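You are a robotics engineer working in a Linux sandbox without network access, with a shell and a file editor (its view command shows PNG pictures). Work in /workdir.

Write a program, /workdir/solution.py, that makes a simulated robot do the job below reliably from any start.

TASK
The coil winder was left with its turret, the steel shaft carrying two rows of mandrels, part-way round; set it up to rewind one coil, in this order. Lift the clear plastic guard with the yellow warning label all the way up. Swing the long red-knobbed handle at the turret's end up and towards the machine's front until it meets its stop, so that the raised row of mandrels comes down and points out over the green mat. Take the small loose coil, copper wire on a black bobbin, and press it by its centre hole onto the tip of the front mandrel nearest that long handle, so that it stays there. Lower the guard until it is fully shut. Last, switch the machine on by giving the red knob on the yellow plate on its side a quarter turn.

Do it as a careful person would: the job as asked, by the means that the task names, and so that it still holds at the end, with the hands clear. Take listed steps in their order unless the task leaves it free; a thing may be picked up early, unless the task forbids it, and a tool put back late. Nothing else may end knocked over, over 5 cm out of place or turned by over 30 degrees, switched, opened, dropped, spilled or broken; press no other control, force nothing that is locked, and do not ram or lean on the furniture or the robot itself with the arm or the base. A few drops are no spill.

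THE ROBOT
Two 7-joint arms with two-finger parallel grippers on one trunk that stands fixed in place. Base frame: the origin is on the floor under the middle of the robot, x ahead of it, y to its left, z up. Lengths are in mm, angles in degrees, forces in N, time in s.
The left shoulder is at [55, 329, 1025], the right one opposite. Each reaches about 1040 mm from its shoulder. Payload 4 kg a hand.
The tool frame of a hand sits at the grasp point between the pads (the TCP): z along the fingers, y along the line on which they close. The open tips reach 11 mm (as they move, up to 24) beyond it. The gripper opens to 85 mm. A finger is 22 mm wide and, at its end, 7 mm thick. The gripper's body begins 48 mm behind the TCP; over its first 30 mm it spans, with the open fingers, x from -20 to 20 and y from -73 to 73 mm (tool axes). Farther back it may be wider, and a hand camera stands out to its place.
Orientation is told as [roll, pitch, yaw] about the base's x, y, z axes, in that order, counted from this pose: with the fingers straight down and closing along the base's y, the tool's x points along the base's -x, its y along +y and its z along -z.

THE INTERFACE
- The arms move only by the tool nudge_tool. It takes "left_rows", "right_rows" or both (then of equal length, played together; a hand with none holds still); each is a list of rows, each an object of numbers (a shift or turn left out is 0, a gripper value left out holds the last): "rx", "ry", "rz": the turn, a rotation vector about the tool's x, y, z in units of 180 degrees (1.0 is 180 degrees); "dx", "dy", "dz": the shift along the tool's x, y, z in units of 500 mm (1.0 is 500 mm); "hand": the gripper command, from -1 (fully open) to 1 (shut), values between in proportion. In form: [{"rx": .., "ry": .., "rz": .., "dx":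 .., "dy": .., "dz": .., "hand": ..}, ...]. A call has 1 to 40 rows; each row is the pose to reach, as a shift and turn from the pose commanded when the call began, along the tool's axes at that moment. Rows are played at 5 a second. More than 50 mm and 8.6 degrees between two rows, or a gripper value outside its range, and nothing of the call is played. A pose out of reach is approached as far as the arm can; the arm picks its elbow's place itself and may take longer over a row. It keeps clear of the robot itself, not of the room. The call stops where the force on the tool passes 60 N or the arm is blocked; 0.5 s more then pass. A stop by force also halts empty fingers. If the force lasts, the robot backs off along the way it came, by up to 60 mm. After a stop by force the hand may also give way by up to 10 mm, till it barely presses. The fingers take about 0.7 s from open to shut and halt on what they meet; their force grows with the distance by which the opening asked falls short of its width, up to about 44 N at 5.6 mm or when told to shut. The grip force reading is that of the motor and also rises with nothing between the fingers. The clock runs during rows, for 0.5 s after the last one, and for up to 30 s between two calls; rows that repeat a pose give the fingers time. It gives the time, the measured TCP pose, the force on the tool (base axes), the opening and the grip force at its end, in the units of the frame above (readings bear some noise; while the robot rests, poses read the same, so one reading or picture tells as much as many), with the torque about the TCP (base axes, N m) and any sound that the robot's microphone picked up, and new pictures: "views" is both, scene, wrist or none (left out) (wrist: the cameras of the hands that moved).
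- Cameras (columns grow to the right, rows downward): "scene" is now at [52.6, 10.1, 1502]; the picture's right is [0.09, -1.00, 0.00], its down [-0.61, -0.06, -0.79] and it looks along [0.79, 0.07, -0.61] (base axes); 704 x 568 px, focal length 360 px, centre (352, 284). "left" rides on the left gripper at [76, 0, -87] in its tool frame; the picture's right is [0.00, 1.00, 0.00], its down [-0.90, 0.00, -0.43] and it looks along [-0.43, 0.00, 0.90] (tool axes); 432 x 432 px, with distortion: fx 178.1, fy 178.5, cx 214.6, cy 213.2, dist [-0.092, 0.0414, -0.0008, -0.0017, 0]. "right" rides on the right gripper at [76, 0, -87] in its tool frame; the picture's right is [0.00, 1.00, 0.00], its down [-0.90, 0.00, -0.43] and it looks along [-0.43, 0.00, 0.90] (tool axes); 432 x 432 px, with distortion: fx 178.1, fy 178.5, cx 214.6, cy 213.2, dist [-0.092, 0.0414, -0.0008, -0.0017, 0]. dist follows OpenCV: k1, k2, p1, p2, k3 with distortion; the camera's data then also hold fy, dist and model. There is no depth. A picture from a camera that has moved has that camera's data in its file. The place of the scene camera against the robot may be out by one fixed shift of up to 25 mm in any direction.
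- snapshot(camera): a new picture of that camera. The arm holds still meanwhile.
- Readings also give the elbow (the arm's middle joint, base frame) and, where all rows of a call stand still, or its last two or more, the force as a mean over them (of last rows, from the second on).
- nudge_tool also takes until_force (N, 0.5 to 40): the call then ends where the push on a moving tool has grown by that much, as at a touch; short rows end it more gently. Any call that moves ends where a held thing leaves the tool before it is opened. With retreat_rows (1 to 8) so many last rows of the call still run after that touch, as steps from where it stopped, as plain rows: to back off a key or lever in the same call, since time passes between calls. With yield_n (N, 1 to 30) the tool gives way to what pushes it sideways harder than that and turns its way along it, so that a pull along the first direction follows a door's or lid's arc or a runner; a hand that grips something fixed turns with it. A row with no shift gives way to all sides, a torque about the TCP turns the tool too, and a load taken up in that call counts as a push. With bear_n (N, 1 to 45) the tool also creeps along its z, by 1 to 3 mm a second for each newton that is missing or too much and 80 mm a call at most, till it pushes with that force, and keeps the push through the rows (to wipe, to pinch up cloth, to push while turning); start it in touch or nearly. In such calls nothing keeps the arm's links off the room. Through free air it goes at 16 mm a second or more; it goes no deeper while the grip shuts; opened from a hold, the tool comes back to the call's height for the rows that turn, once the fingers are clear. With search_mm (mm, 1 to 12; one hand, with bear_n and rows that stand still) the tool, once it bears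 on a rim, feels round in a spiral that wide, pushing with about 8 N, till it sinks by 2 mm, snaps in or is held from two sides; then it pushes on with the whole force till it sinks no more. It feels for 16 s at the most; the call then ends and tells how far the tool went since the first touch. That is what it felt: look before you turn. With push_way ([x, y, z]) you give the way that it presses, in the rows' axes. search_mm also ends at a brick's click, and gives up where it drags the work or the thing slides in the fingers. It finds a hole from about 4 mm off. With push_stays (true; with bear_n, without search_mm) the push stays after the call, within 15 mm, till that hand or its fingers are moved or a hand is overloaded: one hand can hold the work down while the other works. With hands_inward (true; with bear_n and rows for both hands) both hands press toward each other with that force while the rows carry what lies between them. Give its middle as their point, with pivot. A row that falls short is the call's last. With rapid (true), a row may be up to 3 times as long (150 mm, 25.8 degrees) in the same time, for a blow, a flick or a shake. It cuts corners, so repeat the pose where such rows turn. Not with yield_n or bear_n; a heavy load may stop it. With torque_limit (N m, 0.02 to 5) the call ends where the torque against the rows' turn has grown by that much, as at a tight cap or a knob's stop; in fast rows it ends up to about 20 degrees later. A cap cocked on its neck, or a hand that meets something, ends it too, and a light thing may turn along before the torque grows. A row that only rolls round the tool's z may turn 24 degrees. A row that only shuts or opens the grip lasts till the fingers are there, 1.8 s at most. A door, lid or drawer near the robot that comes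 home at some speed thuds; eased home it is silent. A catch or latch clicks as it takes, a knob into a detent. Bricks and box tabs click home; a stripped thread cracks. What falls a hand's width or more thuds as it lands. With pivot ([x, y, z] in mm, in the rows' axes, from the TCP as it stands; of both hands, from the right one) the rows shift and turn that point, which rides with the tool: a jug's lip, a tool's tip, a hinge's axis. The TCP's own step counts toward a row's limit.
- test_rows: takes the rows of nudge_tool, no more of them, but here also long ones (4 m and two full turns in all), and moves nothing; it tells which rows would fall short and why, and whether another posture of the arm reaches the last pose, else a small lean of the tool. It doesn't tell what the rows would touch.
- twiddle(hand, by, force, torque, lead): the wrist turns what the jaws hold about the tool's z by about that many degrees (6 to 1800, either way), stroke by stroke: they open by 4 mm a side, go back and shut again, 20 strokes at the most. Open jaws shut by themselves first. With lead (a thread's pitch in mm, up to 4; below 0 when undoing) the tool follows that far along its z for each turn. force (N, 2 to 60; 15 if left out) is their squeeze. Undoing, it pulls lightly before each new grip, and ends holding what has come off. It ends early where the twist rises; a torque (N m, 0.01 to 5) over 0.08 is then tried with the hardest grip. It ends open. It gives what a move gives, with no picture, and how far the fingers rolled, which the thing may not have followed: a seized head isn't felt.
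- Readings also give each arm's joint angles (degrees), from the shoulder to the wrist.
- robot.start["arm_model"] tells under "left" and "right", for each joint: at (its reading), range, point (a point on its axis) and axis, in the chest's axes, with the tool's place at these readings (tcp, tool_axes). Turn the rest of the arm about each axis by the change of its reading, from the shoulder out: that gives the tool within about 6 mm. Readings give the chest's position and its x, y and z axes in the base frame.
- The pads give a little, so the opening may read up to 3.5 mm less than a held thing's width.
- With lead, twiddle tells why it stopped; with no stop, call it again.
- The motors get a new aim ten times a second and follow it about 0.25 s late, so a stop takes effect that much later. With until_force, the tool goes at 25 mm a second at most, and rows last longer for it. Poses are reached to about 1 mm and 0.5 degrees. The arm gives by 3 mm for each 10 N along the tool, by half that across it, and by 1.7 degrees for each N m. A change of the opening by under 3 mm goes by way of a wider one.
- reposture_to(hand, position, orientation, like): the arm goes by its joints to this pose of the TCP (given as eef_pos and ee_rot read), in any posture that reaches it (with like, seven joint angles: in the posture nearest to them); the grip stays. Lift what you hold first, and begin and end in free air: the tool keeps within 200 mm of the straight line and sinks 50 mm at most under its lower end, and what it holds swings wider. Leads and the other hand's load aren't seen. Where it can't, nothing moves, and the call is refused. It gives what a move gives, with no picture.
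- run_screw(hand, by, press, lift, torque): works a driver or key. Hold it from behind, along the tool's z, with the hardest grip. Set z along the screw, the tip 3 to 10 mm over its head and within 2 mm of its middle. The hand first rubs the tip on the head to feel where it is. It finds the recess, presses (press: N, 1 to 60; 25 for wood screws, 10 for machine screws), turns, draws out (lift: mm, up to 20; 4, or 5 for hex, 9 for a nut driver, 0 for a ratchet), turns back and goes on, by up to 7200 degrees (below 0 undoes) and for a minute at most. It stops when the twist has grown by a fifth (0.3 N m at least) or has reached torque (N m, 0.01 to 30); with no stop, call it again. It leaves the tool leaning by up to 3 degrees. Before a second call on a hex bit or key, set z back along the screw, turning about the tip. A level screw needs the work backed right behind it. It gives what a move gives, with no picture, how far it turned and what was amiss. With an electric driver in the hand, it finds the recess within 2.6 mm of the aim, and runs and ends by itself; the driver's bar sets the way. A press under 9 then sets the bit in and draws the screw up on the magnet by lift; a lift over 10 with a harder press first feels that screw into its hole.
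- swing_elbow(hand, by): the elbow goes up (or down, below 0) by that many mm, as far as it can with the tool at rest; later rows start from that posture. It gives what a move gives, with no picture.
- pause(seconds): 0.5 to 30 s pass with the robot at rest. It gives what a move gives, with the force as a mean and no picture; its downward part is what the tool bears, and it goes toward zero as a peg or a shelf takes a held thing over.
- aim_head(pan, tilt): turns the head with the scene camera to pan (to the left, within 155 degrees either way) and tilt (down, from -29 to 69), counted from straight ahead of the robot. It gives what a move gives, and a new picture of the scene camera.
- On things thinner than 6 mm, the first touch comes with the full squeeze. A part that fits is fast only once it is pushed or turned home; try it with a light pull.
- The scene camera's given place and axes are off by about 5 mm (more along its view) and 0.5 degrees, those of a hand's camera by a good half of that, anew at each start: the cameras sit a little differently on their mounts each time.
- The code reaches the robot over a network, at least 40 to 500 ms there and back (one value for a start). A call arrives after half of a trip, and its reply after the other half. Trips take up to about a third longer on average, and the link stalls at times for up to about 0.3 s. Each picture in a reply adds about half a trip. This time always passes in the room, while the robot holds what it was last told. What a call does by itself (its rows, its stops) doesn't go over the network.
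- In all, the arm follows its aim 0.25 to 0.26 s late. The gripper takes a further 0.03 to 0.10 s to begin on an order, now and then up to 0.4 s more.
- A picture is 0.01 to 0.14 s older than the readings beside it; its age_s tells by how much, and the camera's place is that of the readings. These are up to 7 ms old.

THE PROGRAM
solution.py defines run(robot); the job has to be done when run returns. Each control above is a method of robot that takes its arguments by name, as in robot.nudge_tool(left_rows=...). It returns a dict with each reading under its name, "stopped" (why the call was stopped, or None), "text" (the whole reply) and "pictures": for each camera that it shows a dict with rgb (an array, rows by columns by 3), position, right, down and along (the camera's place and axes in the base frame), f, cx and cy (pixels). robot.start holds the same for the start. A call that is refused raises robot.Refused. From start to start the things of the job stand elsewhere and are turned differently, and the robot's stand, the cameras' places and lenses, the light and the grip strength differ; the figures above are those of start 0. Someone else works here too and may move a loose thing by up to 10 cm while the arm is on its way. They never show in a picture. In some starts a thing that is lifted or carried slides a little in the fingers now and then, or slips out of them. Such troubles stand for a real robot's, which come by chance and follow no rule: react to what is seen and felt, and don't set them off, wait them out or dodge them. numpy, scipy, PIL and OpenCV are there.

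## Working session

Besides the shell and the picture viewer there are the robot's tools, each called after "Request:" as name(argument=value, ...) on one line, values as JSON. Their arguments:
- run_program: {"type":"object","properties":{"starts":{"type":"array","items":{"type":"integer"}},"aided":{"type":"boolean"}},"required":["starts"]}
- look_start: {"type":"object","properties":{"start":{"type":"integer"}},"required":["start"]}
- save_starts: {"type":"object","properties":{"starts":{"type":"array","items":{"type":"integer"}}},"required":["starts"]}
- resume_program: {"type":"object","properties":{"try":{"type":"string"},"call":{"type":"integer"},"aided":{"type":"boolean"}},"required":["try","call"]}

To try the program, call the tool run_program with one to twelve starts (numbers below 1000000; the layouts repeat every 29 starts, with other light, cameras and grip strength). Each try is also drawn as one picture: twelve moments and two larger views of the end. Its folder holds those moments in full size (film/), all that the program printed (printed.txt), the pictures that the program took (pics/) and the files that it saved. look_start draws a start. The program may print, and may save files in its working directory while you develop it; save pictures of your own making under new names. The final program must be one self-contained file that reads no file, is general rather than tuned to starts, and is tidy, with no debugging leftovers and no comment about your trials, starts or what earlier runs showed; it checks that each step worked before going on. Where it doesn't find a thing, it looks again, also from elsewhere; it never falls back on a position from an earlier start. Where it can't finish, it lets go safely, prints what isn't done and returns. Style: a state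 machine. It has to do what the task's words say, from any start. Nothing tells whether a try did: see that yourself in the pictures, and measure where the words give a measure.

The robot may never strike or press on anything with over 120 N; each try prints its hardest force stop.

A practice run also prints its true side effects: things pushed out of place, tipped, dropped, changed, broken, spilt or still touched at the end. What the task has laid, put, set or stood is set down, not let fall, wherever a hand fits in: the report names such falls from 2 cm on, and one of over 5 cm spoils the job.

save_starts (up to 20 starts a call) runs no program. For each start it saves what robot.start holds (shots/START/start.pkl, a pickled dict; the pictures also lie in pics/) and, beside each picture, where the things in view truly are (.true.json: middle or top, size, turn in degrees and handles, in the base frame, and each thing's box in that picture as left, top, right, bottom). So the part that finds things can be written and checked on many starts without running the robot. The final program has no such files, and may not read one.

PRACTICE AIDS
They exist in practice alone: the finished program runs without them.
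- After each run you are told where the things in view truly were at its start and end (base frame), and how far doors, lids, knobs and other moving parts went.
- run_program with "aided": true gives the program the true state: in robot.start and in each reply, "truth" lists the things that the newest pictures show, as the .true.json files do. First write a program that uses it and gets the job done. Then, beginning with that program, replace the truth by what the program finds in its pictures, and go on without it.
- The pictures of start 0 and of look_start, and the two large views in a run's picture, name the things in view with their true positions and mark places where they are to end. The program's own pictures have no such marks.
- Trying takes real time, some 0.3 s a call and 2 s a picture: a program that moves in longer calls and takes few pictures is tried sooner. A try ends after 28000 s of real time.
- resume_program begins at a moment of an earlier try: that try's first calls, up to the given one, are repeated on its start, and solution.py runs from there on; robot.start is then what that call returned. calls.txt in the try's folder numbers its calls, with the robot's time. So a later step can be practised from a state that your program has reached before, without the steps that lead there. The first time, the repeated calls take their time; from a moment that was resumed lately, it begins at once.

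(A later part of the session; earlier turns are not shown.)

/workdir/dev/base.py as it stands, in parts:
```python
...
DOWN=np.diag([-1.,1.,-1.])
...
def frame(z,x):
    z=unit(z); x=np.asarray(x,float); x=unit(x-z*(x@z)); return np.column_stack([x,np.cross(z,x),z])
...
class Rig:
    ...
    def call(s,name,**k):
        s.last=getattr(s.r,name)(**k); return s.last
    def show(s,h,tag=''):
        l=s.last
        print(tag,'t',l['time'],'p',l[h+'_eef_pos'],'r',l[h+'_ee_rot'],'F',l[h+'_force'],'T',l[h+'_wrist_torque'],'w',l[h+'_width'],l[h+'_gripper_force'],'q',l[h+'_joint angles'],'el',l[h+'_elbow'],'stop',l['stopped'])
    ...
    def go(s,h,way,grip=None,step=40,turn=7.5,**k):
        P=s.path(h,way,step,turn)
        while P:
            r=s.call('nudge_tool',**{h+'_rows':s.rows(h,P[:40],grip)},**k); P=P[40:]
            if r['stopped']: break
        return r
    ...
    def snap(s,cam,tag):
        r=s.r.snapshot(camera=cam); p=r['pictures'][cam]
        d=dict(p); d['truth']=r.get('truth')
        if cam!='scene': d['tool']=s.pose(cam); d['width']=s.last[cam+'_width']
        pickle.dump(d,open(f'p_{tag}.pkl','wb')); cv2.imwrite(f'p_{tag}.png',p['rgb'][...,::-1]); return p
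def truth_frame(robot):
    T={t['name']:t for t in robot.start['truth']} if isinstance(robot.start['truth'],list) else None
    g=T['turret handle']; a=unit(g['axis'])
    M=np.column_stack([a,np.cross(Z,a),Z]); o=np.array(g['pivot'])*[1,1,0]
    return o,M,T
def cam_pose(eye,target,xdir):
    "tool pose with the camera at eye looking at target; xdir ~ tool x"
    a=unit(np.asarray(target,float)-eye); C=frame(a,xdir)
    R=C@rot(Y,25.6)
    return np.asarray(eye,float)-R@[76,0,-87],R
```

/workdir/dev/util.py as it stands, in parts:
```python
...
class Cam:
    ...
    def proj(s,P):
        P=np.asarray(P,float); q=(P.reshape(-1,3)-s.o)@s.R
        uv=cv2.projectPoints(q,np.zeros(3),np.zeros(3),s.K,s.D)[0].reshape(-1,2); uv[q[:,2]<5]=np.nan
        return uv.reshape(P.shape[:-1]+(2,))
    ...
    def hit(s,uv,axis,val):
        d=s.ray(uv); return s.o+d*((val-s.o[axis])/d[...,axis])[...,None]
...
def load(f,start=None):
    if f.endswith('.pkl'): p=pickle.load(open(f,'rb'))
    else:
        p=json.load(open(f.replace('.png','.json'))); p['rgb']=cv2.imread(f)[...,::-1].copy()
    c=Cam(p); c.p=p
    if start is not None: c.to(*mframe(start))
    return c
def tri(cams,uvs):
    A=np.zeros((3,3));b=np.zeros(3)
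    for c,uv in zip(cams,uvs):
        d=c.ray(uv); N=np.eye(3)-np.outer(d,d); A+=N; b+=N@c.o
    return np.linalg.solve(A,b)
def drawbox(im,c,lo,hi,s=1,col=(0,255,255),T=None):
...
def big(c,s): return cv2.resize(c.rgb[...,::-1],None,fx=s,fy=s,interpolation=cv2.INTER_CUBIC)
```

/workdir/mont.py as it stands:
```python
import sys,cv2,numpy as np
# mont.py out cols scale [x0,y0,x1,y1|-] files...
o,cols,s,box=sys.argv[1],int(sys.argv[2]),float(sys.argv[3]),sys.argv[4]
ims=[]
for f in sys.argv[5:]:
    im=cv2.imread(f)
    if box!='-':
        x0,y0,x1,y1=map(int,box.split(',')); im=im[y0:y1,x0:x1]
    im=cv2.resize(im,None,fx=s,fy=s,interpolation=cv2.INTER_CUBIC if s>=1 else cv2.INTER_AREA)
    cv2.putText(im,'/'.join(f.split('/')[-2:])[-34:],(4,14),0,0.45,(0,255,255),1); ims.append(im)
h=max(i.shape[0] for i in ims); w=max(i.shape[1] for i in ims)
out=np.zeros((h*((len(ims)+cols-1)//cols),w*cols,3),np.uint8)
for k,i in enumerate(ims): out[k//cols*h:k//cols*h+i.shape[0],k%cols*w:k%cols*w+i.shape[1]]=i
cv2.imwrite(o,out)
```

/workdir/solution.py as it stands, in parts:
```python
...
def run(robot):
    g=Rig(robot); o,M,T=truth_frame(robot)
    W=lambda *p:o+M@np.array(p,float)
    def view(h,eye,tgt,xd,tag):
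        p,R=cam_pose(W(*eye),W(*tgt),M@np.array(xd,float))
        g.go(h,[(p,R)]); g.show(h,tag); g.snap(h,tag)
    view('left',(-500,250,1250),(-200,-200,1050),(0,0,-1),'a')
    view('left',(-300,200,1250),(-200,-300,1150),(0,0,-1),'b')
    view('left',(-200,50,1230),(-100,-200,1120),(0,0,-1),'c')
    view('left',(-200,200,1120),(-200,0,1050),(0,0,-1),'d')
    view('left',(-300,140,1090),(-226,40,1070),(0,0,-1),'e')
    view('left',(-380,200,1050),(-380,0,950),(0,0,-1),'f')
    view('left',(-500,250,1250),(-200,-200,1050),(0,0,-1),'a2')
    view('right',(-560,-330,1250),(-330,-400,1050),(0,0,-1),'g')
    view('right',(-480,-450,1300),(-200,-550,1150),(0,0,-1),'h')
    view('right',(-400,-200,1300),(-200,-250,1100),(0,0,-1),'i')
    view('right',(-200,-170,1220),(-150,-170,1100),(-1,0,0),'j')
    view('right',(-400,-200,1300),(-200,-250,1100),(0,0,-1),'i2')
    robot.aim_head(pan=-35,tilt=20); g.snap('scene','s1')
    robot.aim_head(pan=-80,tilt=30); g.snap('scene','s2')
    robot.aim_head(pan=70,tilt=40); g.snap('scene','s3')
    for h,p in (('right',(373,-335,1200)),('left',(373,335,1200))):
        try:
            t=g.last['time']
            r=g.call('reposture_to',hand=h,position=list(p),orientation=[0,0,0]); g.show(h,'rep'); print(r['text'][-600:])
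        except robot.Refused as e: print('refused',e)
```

View /workdir/v/a.png

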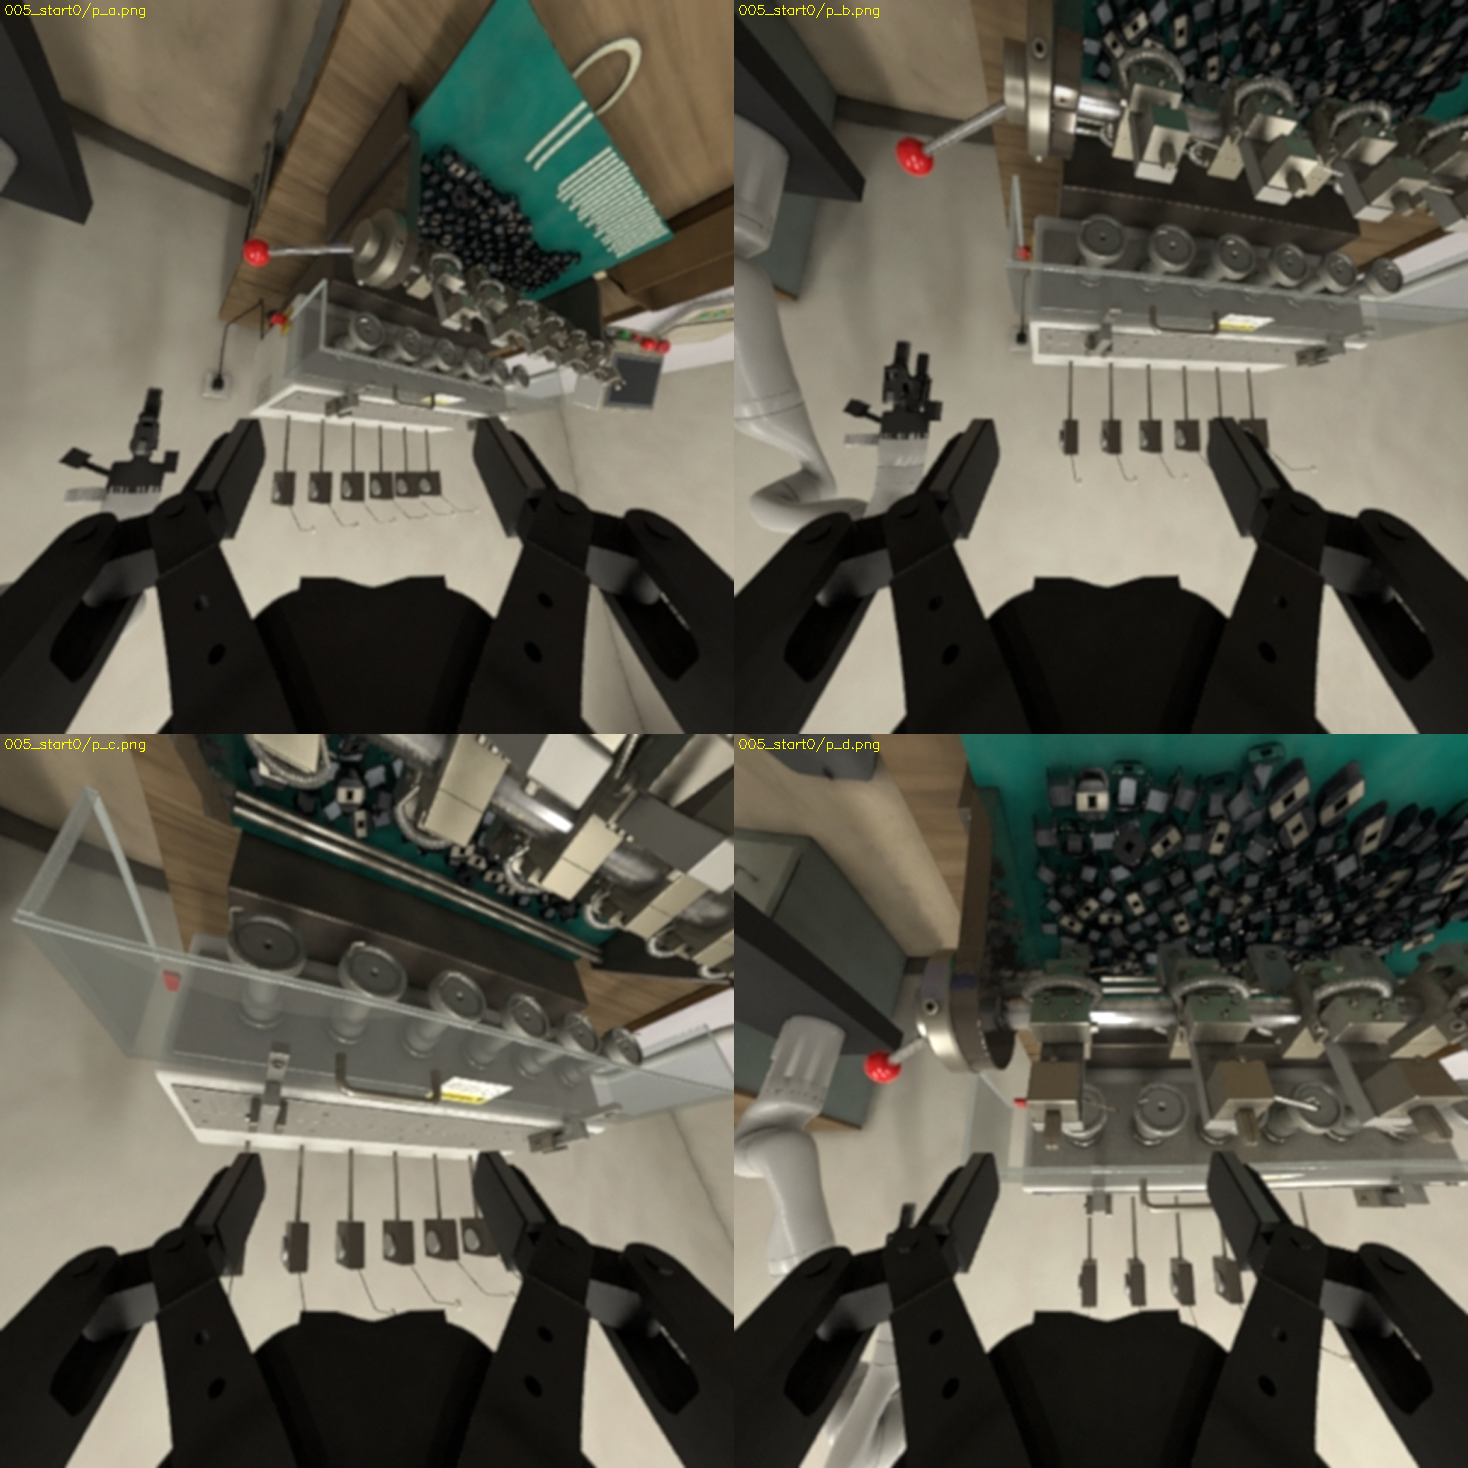

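View /workdir/v/b.png

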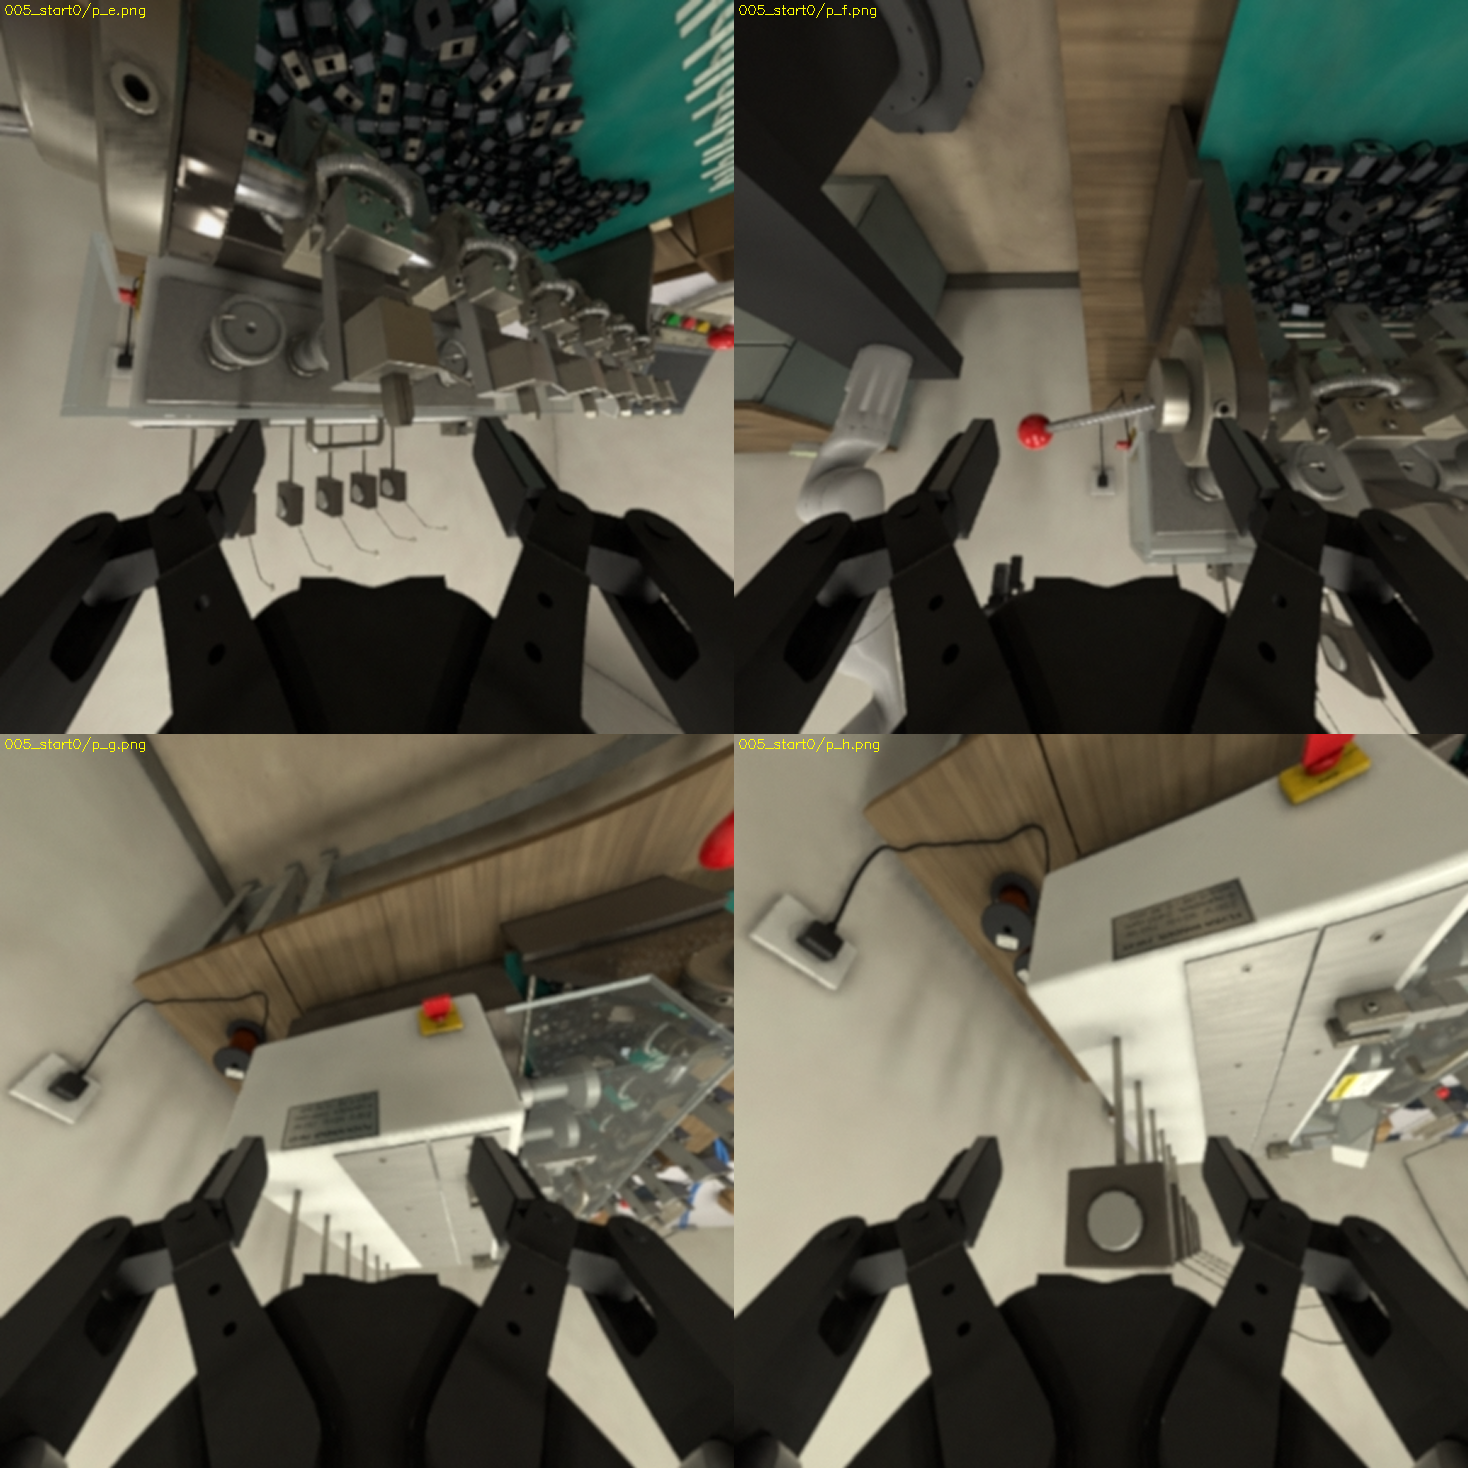

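View /workdir/v/c.png

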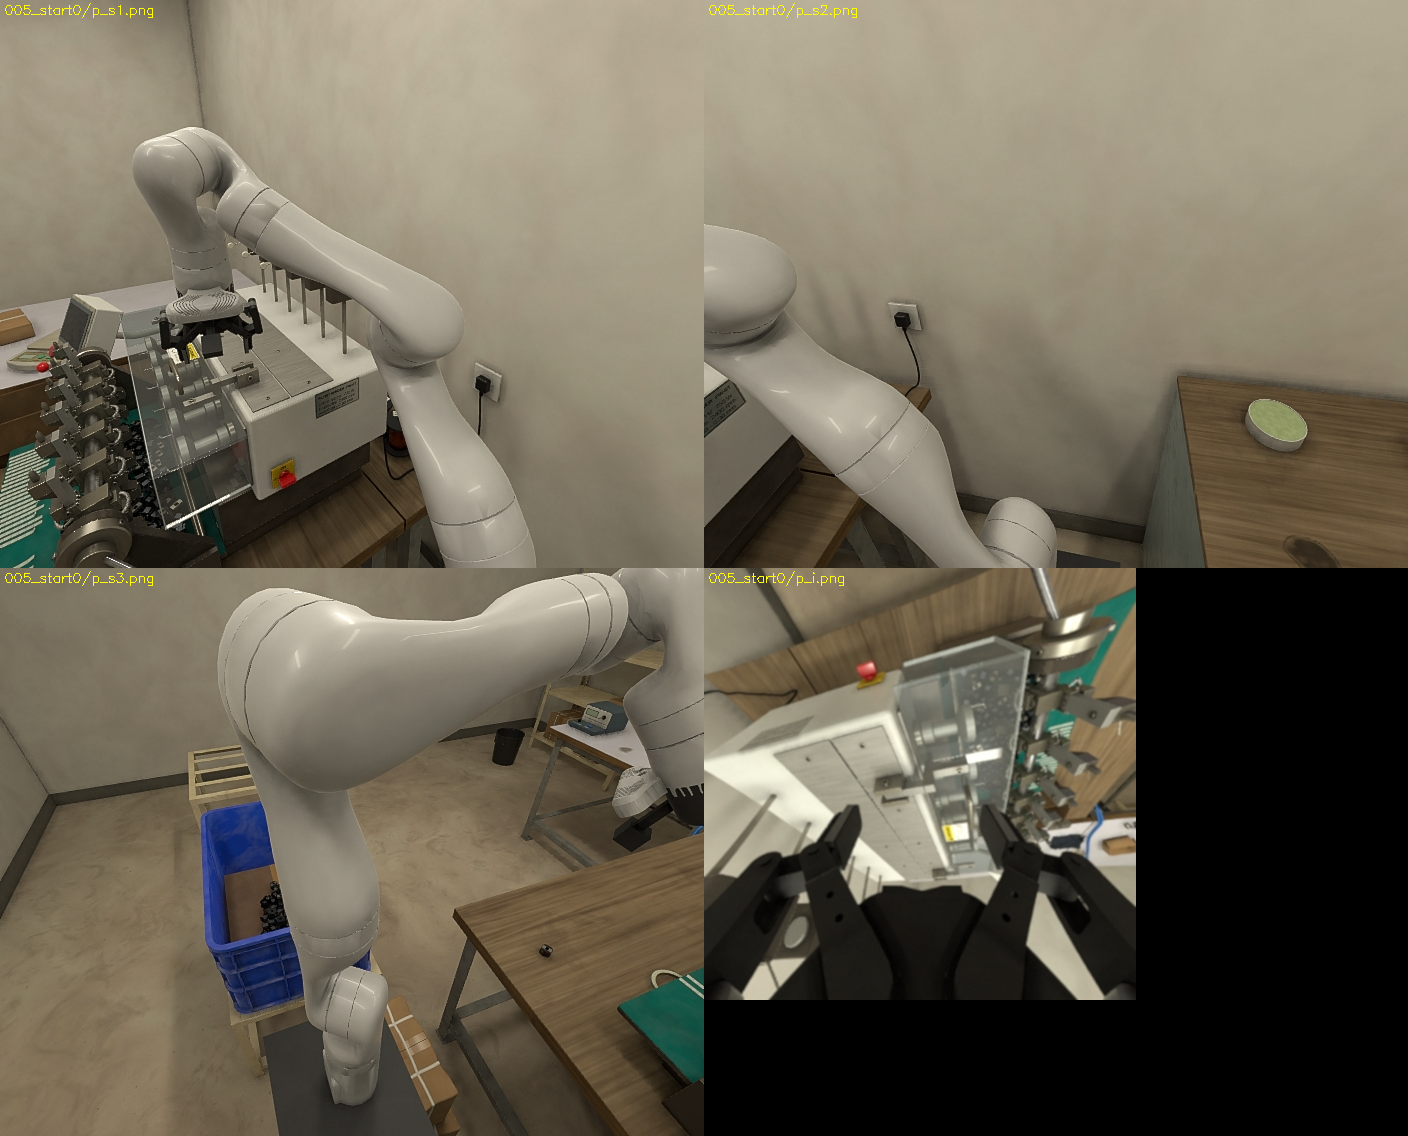

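```bash
cd /workdir; cat > dev/geo.py <<'E'
exec(open('dev/util.py').read())
d='runs/005_start0/p_%s.pkl'
C={k:load(d%k,0) for k in 'abcdefghi'}
off=dict(a=(0,0),b=(734,0),c=(0,734),d=(734,734),e=(0,0),f=(734,0),g=(0,734),h=(734,734))
def px(k,p): return (np.array(p)-off[k]+.5)/1.7-.5
def T(name,**o):
    cs=[C[k] for k in o]; uv=[px(k,p) for k,p in o.items()]; P=tri(cs,uv)
    print(name,P,[np.round(np.linalg.norm(c.proj(P)-u),1) for c,u in zip(cs,uv)]); return P
T('pole',g=(298,1191),h=(1116,1038),a=(290,418),b=(1071,362))
T('wire',b=(1078,481),e=(272,586),a=(313,531))
T('box',h=(1118,1218),a=(285,488),b=(1070,437),d=(1088,1282))
T('post0',c=(340,1054),b=(1154,305))
T('post0',c=(340,1054),d=(1143,1181),b=(1154,305))
T('cor0',c=(343,1090),b=(1152,330),e=(311,447),d=(1145,1205))
T('cor1',c=(436,1101),b=(1217,331),e=(381,446))
T('gtf',c=(15,917),a=(323,352),e=(62,414),b=(1008,263))
T('gbf',c=(92,790),a=(326,280),g=(652,977),b=(1016,177))
T('ball',a=(257,252),b=(915,156),d=(883,1067),f=(1035,431))
T('label',c=(477,1090),b=(1247,322),h=(1360,1084),a=(443,400))
T('hinge',c=(266,1118),b=(1098,346),h=(1365,1015))
T('plug',g=(68,1085),h=(820,940),e=(124,358),f=(1102,480))
T('mtip',d=(1052,1140),e=(400,420),b=(1167,160))
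T('bodyback',g=(256,1047),h=(1045,873))
T('farknob',a=(650,345),e=(722,337))
print(C['h'].hit(np.array([px('h',p) for p in [(1071,1168),(1165,1163),(1172,1268),(1066,1266)]]),0,-240))
print(C['h'].hit(np.array([px('h',p) for p in [(1028,990),(1185,962),(1320,928)]]),2,1105))
print(C['a'].hit(np.array([px('a',p) for p in [(527,2),(410,122),(674,237)]]),2,800))
print(C['a'].hit(np.array([px('a',p) for p in [(635,40),(610,100)]]),2,710))
print(C['g'].hit(np.array([px('g',p) for p in [(503,924),(663,876),(135,982)]]),2,710))
c=load(d%'s2',0); print(c.hit(np.array([[474,377],[464,430],[700,400]]),2,800),c.hit(np.array([[440,528]]),2,80))
E
python3 dev/geo.py
```

```text
pole [-225.72 -521.8  1102.56] [np.float64(3.2), np.float64(3.1), np.float64(2.1), np.float64(0.7)]
wire [-196.06 -327.09 1345.84] [np.float64(11.3), np.float64(30.9), np.float64(10.1)]
box [-223.28 -524.96 1282.26] [np.float64(4.3), np.float64(1.1), np.float64(0.5), np.float64(0.8)]
post0 [-149.12 -169.09 1092.08] [np.float64(1.2), np.float64(0.8)]
post0 [-149.93 -165.28 1094.26] [np.float64(1.3), np.float64(0.6), np.float64(0.8)]
cor0 [-145.95 -177.15 1124.08] [np.float64(0.9), np.float64(1.1), np.float64(1.1), np.float64(0.9)]
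cor1 [ -58.97 -159.54 1127.63] [np.float64(1.5), np.float64(1.1), np.float64(0.2)]
gtf [-336.63  -93.46 1091.97] [np.float64(1.3), np.float64(1.4), np.float64(2.9), np.float64(1.1)]
gbf [-337.22  -97.92  976.76] [np.float64(0.9), np.float64(1.0), np.float64(2.3), np.float64(0.7)]
ball [-439.65  -89.    978.65] [np.float64(0.2), np.float64(0.8), np.float64(0.6), np.float64(0.4)]
label [  25.32 -203.87 1088.87] [np.float64(2.6), np.float64(1.3), np.float64(3.0), np.float64(1.8)]
hinge [-204.93 -292.26 1119.97] [np.float64(2.0), np.float64(1.0), np.float64(4.3)]
plug [-371.13 -875.93  946.78] [np.float64(1.0), np.float64(0.3), np.float64(0.2), np.float64(0.5)]
mtip [-225.37   57.53 1089.97] [np.float64(1.7), np.float64(1.3), np.float64(1.6)]
bodyback [-318.09 -579.01  896.8 ] [np.float64(0.1), np.float64(0.1)]
farknob [409.47 109.09 975.95] [np.float64(0.5), np.float64(1.0)]
[[-240.   -563.75 1235.68]
 [-240.   -482.47 1238.56]
 [-240.   -483.84 1312.91]
 [-240.   -564.88 1312.6 ]]
[[-325.27 -570.75 1105.  ]
 [-309.93 -442.76 1105.  ]
 [-309.04 -350.08 1105.  ]]
[[-271.84  214.23  800.  ]
 [-299.87   68.46  800.  ]
 [ 299.24  216.35  800.  ]]
[[-71.46 265.17 710.  ]
 [-20.43 228.4  710.  ]]
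[[-309.34 -161.82  710.  ]
 [-309.3    68.31  710.  ]
 [-409.86 -850.29  710.  ]]
[[-1139.8   -922.08   800.  ]
 [-1097.11  -741.13   800.  ]
 [-1698.49  -938.26   800.  ]] [[-1133.56  -886.92    80.  ]]
```

```bash
cd /workdir; cat > dev/geo2.py <<'E'
exec(open('dev/util.py').read())
c=load('shots/0/pics/000_scene.png',0)
print(c.hit(np.array([[589,134],[640,146]]),0,-226),c.hit(np.array([[509,82]]),0,274))
# hand in tool frame
ims=[]
for f,p,R,box in (('runs/005_start0/p_b.pkl',[373.9,-335.4,1129.1],DOWN,(0,170,170,340)),('shots/0/pics/000_scene.png',[373.7,335.5,1129.3],DOWN,(0,200,200,400)),('runs/005_start0/p_s1.pkl',None,None,(120,200,300,380))):
    c=load(f)
    if p is None: p,R=load('runs/005_start0/p_i2.pkl').p['tool']
    s=700/(box[2]-box[0]); im=big(c,s)
    T=lambda C:C@R.T+p
    drawbox(im,c,(-20,-73,-78),(20,73,-48),s,T=T)
    drawbox(im,c,(70,-18,-115),(105,18,-80),s,(0,0,255),T=T)
    drawbox(im,c,(30,-46,-165),(82,46,-140),s,(0,255,0),T=T)
    drawbox(im,c,(-60,-15,-135),(-38,15,-100),s,(255,0,0),T=T)
    ims.append(cv2.resize(im[int(box[1]*s):int(box[3]*s),int(box[0]*s):int(box[2]*s)],(600,600)))
cv2.imwrite('v/a.png',np.hstack(ims))
E
python3 dev/geo2.py
```

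```text
[[-226.   -338.4  1342.86]
 [-226.   -421.52 1326.87]] [[ 274.   -338.9  1340.82]]
```

View /workdir/v/a.png

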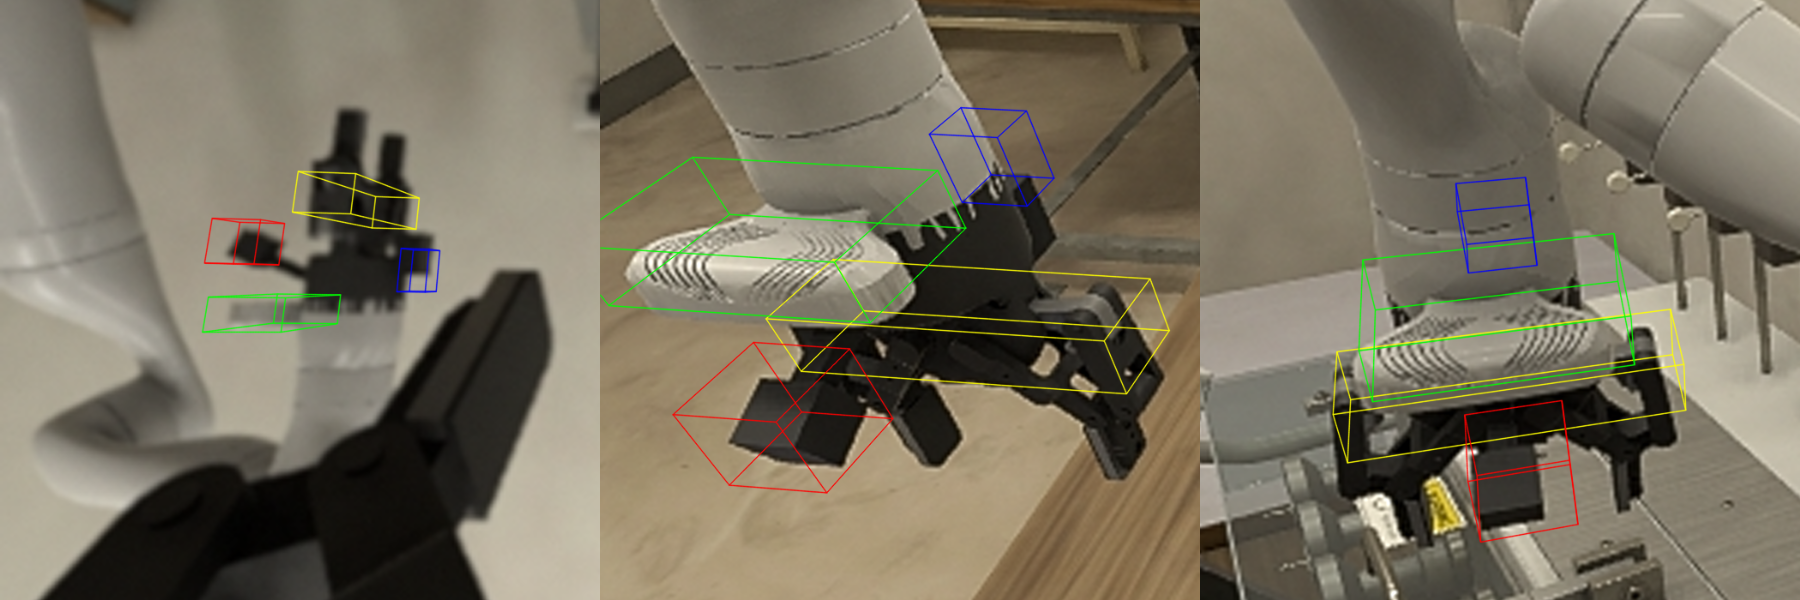

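```bash
cd /workdir; cat > dev/e3.py <<'E'
def euler(R): return [float(v) for v in Rot.from_matrix(R@DOWN).as_euler('xyz',degrees=True)]
def run(robot):
    g=Rig(robot); o,M,T=truth_frame(robot)
    W=lambda *p:o+M@np.array(p,float)
    def rep(h,p,R,tag,**k):
        try:
            g.call('reposture_to',hand=h,position=[float(v) for v in p],orientation=euler(R),**k); g.show(h,tag); g.snap(h,tag); return True
        except robot.Refused as e: print(tag,'refused',e)
    p,R=cam_pose(np.array([400,300,1300.]),[-50,0,1200],[0,0,1]); rep('left',p,R,'self')
    p,R=cam_pose(np.array([380,250,1200.]),[0,0,900],[0,0,1]); rep('left',p,R,'self2')
    rep('right',[300,-600,1250],DOWN,'away')
    rep('left',[380,-100,1150],frame([1,-0.5,-0.5],[0,0,1]),'mid')
    rep('left',W(-420,-309,945),frame([1,0,0],[0,0,1]),'sw0')
    g.go('left',[(W(-385,-309,945),None)]); g.snap('left','sw1')
    g.go('left',[(W(-385,-309,910),None)]); g.snap('left','sw2')
    g.go('left',[(W(-385,-309,945),frame([1,0,0],[0,1,0]))]); g.show('left'); g.snap('left','sw3')
    g.go('left',[(W(-400,-309,945),frame([1,0,0],[0,0,1]))])
    g.go('left',[(W(-420,-309,1150),frame([1,-0.5,-0.5],[0,0,1]))]); g.show('left')
    for by in (-100,100):
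        r=g.call('swing_elbow',hand='left',by=by); g.show('left','swing')
    rep('left',W(-200,400,690),DOWN,'intable')
E
cat dev/base.py dev/e3.py > solution.py
```

```text
(no output)
```

Request:
run_program(starts=[0], aided=true)

```text
start 0: the program ran to its end; ended at 70 s after 21 calls; force stops 1, the hardest at 65 N; side effects: winder guard is still touched; picture: runs/006_start0/film.png
truly, at the start (base frame, mm): clear winder guard middle [920.0, -141.0, 1077.0], turned to -0.0 degrees (shut 0.0, open 100.0); turret handle middle [908.0, 32.0, 972.0], turned to 80.0 degrees (shut 0.0, open 180.0); loosely wound reject coil middle [624.0, 438.0, 719.0], turned 118.0 degrees; sixth side A mandrel top [674.0, 85.0, 1083.0], turned -180.0 degrees; main switch middle [562.0, -275.0, 945.0], turned to 0.0 degrees (shut 0.0, open 90.0); sixth winding flyer middle [674.0, -144.0, 1007.0], turned to 0.0 degrees (shut 0.0, open 360.0)
truly, at the end (base frame, mm): clear winder guard middle [920.0, -140.0, 1079.0], turned to 1.1 degrees (shut 0.0, open 100.0); turret handle middle [908.0, 32.0, 971.0], turned to 108.8 degrees (shut 0.0, open 180.0); loosely wound reject coil middle [624.0, 438.0, 719.0], turned 118.0 degrees; sixth side A mandrel top [674.0, 25.0, 1094.0], turned -180.0 degrees; main switch middle [562.0, -275.0, 945.0], turned to 0.0 degrees (shut 0.0, open 90.0); sixth winding flyer middle [674.0, -144.0, 1007.0], turned to 0.0 degrees (shut 0.0, open 360.0); empty bobbin middle [655.0, -70.0, 831.0], turned 2.0 degrees; empty bobbin middle [643.0, -87.0, 812.0], turned 121.0 degrees; empty bobbin middle [690.0, -80.0, 832.0], turned -1.0 degrees; fifth winding flyer middle [774.0, -144.0, 1007.0], turned to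 0.0 degrees (shut 0.0, open 360.0); empty bobbin middle [688.0, -84.0, 812.0], turned 6.0 degrees; empty bobbin middle [661.0, -40.0, 812.0], turned 69.0 degrees; empty bobbin middle [684.0, -58.0, 809.0], turned -71.0 degrees; empty bobbin middle [719.0, -87.0, 812.0], turned -40.0 degrees; empty bobbin middle [708.0, -58.0, 812.0], turned -77.0 degrees; empty bobbin middle [727.0, -60.0, 831.0], turned 13.0 degrees
truly, parts that move: clear winder guard turns from 0 (shut) to 100 (open) degrees: -0 at the start, -0 to 1.1 on the way, 1.1 at the end; turret handle turns from 0 (shut) to 180 (open) degrees: 80 at the start, 80 to 108.8 on the way, 108.8 at the end; main switch turns from 0 (shut) to 90 (open) degrees: 0 at the start, 0 to 0 on the way, 0 at the end; sixth winding flyer turns from 0 (shut) to 360 (open) degrees: 0 at the start, 0 to 0 on the way, 0 at the end; fifth winding flyer turns from 0 (shut) to 360 (open) degrees: 0 at the start, 0 to 0 on the way, 0 at the end; fourth winding flyer turns from 0 (shut) to 360 (open) degrees: 0 at the start, 0 to 0 on the way, 0 at the end
self refused it found no way there; nothing moved
self2 t 15.2 p [316.3, 208.5, 1112.7] r [0.6, 82.1, 34.1] F [0.2, -0.8, -0.9] T [0.01, -0.04, -0.03] w 85.6 0.0 q [-36.0, 54.1, -58.3, 87.5, -23.4, 108.8, 118.1] el [329.1, 535.5, 1276.5] stop None
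away t 30.6 p [300.0, -599.9, 1250.0] r [0.0, 0.2, -0.1] F [-0.2, -0.2, 0.6] T [-0.02, -0.02, 0.0] w 85.2 0.0 q [-39.1, 9.6, 12.5, 58.2, -2.0, 112.6, -129.4] el [111.4, -379.5, 1437.0] stop None
mid t 36.9 p [380.1, -100.2, 1149.6] r [-0.6, 65.9, 152.7] F [-0.5, -0.4, 0.1] T [0.0, -0.04, 0.02] w 85.6 0.1 q [-43.2, -44.6, -74.6, 114.5, -65.6, 18.4, 24.9] el [-165.3, 131.9, 1319.7] stop None
solution.py:72: UserWarning: Gimbal lock detected. Setting third angle to zero since it is not possible to uniquely determine all angles.
  rep('left',W(-420,-309,945),frame([1,0,0],[0,0,1]),'sw0')
sw0 t 46.6 p [479.6, -275.4, 944.6] r [-64.1, 90.0, 116.2] F [0.4, 0.3, 0.1] T [0.04, -0.02, 0.0] w 85.6 0.1 q [87.1, 70.6, 16.3, 65.5, 85.0, 73.4, -135.7] el [84.6, -65.8, 1165.3] stop None
 t 55.6 p [516.0, -275.7, 940.9] r [89.3, 16.2, -89.7] F [0.1, 0.3, 0.4] T [-0.01, 0.0, -0.02] w 85.6 0.0 q [51.7, 95.2, -81.4, 61.0, 175.4, 113.1, -175.0] el [329.6, 10.4, 993.9] stop None
 t 61.4 p [480.0, -275.8, 1150.3] r [-0.3, 65.4, 153.3] F [-0.4, 0.1, -0.1] T [0.02, 0.01, 0.03] w 85.6 0.1 q [37.6, 47.2, -68.0, 78.0, 109.8, 75.6, -91.4] el [306.7, 152.3, 1317.8] stop None
swing t 63.5 p [480.3, -276.0, 1149.0] r [-0.2, 65.4, 153.4] F [0.3, -0.6, -0.1] T [-0.01, -0.02, 0.0] w 85.6 0.1 q [35.8, 64.9, -97.5, 78.1, 132.6, 96.2, -79.9] el [376.3, 117.1, 1207.0] stop None
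swing t 65.5 p [479.6, -275.8, 1149.8] r [-0.3, 65.8, 153.2] F [-0.2, 0.2, -0.2] T [-0.01, 0.0, 0.0] w 85.6 0.1 q [37.5, 47.7, -68.8, 78.4, 110.8, 76.2, -91.7] el [310.3, 150.7, 1313.5] stop None
intable t 68.9 p [550.2, -163.1, 976.7] r [8.0, 41.7, -173.2] F [-4.4, 0.0, -5.1] T [-0.22, 0.06, 0.14] w 85.6 0.1 q [34.9, 49.9, -49.8, 75.1, 82.7, 70.5, -104.7] el [326.0, 154.7, 1299.7] stop stopped (left hand): the force on the tool passed its limit at 65 N (the readings are from after the stop); the commanded pose is now the measured one
```

```bash
cd /workdir; d=runs/006_start0; python3 mont.py v/a.png 2 3 110,110,320,320 $d/p_sw0.png $d/p_sw1.png $d/p_sw2.png $d/p_sw3.png;  python3 mont.py v/b.png 2 1.5 - $d/p_self2.png shots/0/pics/000_left.png
```

```text
(no output)
```

View /workdir/v/a.png

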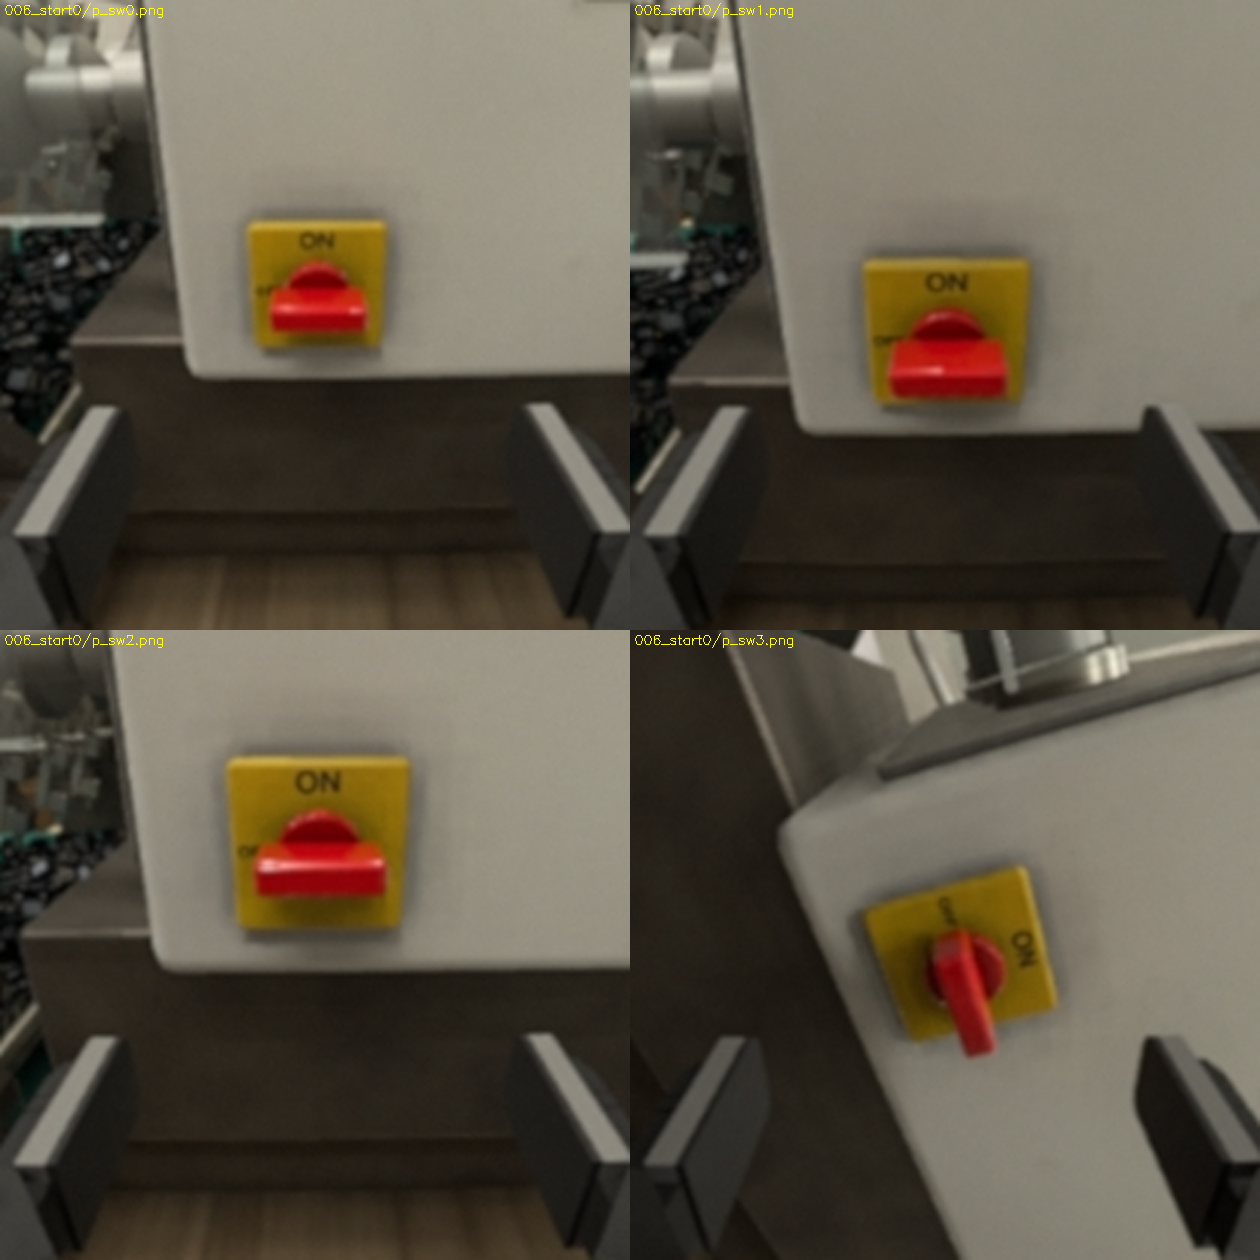

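View /workdir/v/b.png

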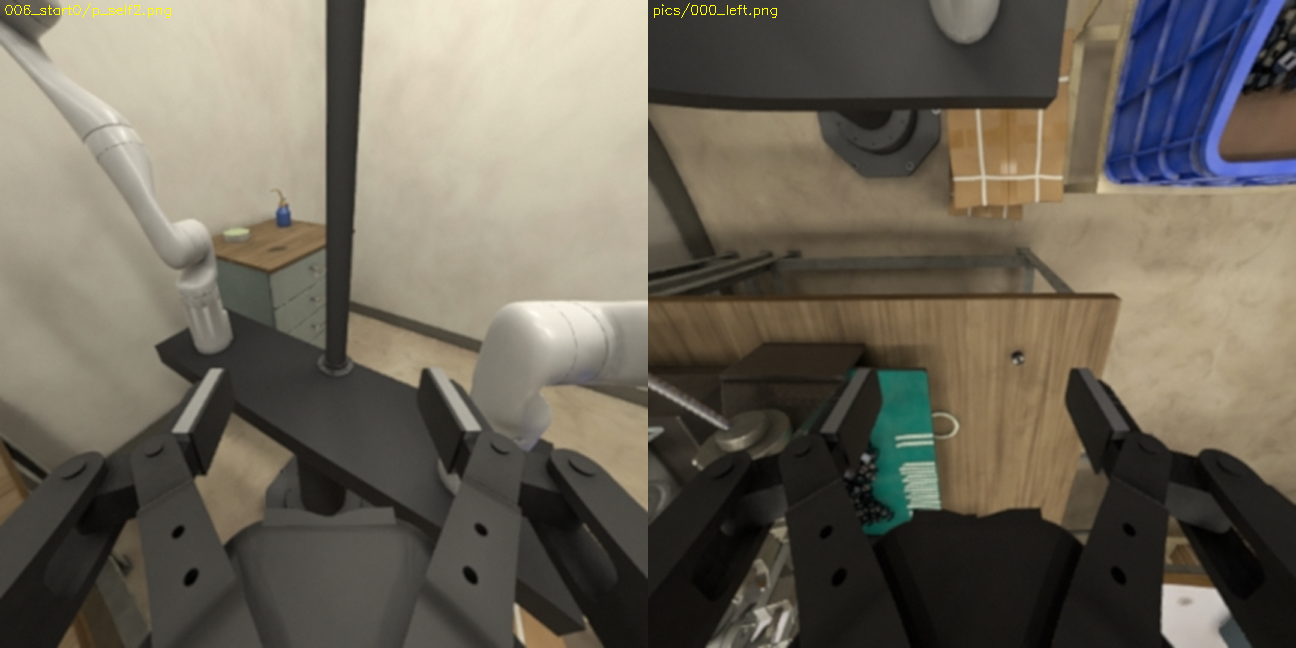

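```bash
cd /workdir; cat > dev/geo3.py <<'E'
exec(open('dev/util.py').read())
C={k:load('runs/006_start0/p_sw%s.pkl'%k,0) for k in '0123'}
off={'0':(0,0),'1':(630,0),'2':(0,630),'3':(630,630)}
def px(k,p): return (np.array(p)-off[k]+.5)/3-.5+110
def T(name,o):
    cs=[C[k] for k in o]; uv=[px(k,p) for k,p in o.items()]; P=tri(cs,uv)
    print(name,P,[np.round(np.linalg.norm(c.proj(P)-u),1) for c,u in zip(cs,uv)]); return P
T('plate TL',{'0':(248,223),'1':(863,262),'2':(227,758),'3':(1026,865)})
T('plate TR',{'0':(388,223),'1':(1030,262),'2':(411,758),'3':(1057,1006)})
T('plate BL',{'0':(255,347),'1':(875,404),'2':(238,928),'3':(866,910)})
T('plate BR',{'0':(381,347),'1':(1021,404),'2':(403,928),'3':(912,1040)})
T('blade TL',{'0':(272,306),'1':(891,369),'2':(256,864),'3':(966,958)})
T('blade TR',{'0':(366,306),'1':(1006,369),'2':(386,864),'3':(996,1052)})
T('blade BR',{'0':(364,331),'1':(1004,396),'2':(384,895),'3':(970,1057)})
c=load('runs/006_start0/p_self2.pkl'); print(c.hit(np.array([[157,346],[335,367],[212,345]])/1.5,2,740))
c=load('shots/0/pics/000_left.png'); print(c.hit(np.array([[1056-648,97],[1066-648,0],[100,97]])/1.5,2,740))
E
python3 dev/geo3.py
```

```text
plate TL [-327.93 -286.48  969.6 ] [np.float64(0.7), np.float64(0.5), np.float64(1.3), np.float64(2.1)]
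plate TR [-327.19 -334.53  969.26] [np.float64(0.9), np.float64(0.5), np.float64(1.0), np.float64(1.6)]
plate BL [-329.43 -286.82  922.16] [np.float64(0.6), np.float64(0.9), np.float64(1.3), np.float64(2.7)]
plate BR [-327.42 -334.85  920.7 ] [np.float64(0.6), np.float64(0.8), np.float64(1.0), np.float64(2.2)]
blade TL [-353.97 -295.96  949.52] [np.float64(0.7), np.float64(0.2), np.float64(2.2), np.float64(1.1)]
blade TR [-354.2  -325.57  949.6 ] [np.float64(0.6), np.float64(0.2), np.float64(2.3), np.float64(1.3)]
blade BR [-355.21 -325.14  942.12] [np.float64(0.6), np.float64(0.1), np.float64(1.8), np.float64(2.1)]
[[ 162.32 -441.97  740.  ]
 [ -42.97   10.75  740.  ]
 [  71.53 -316.05  740.  ]]
[[166.08 462.44 740.  ]
 [ 71.63 460.72 740.  ]
 [167.5   14.29 740.  ]]
```

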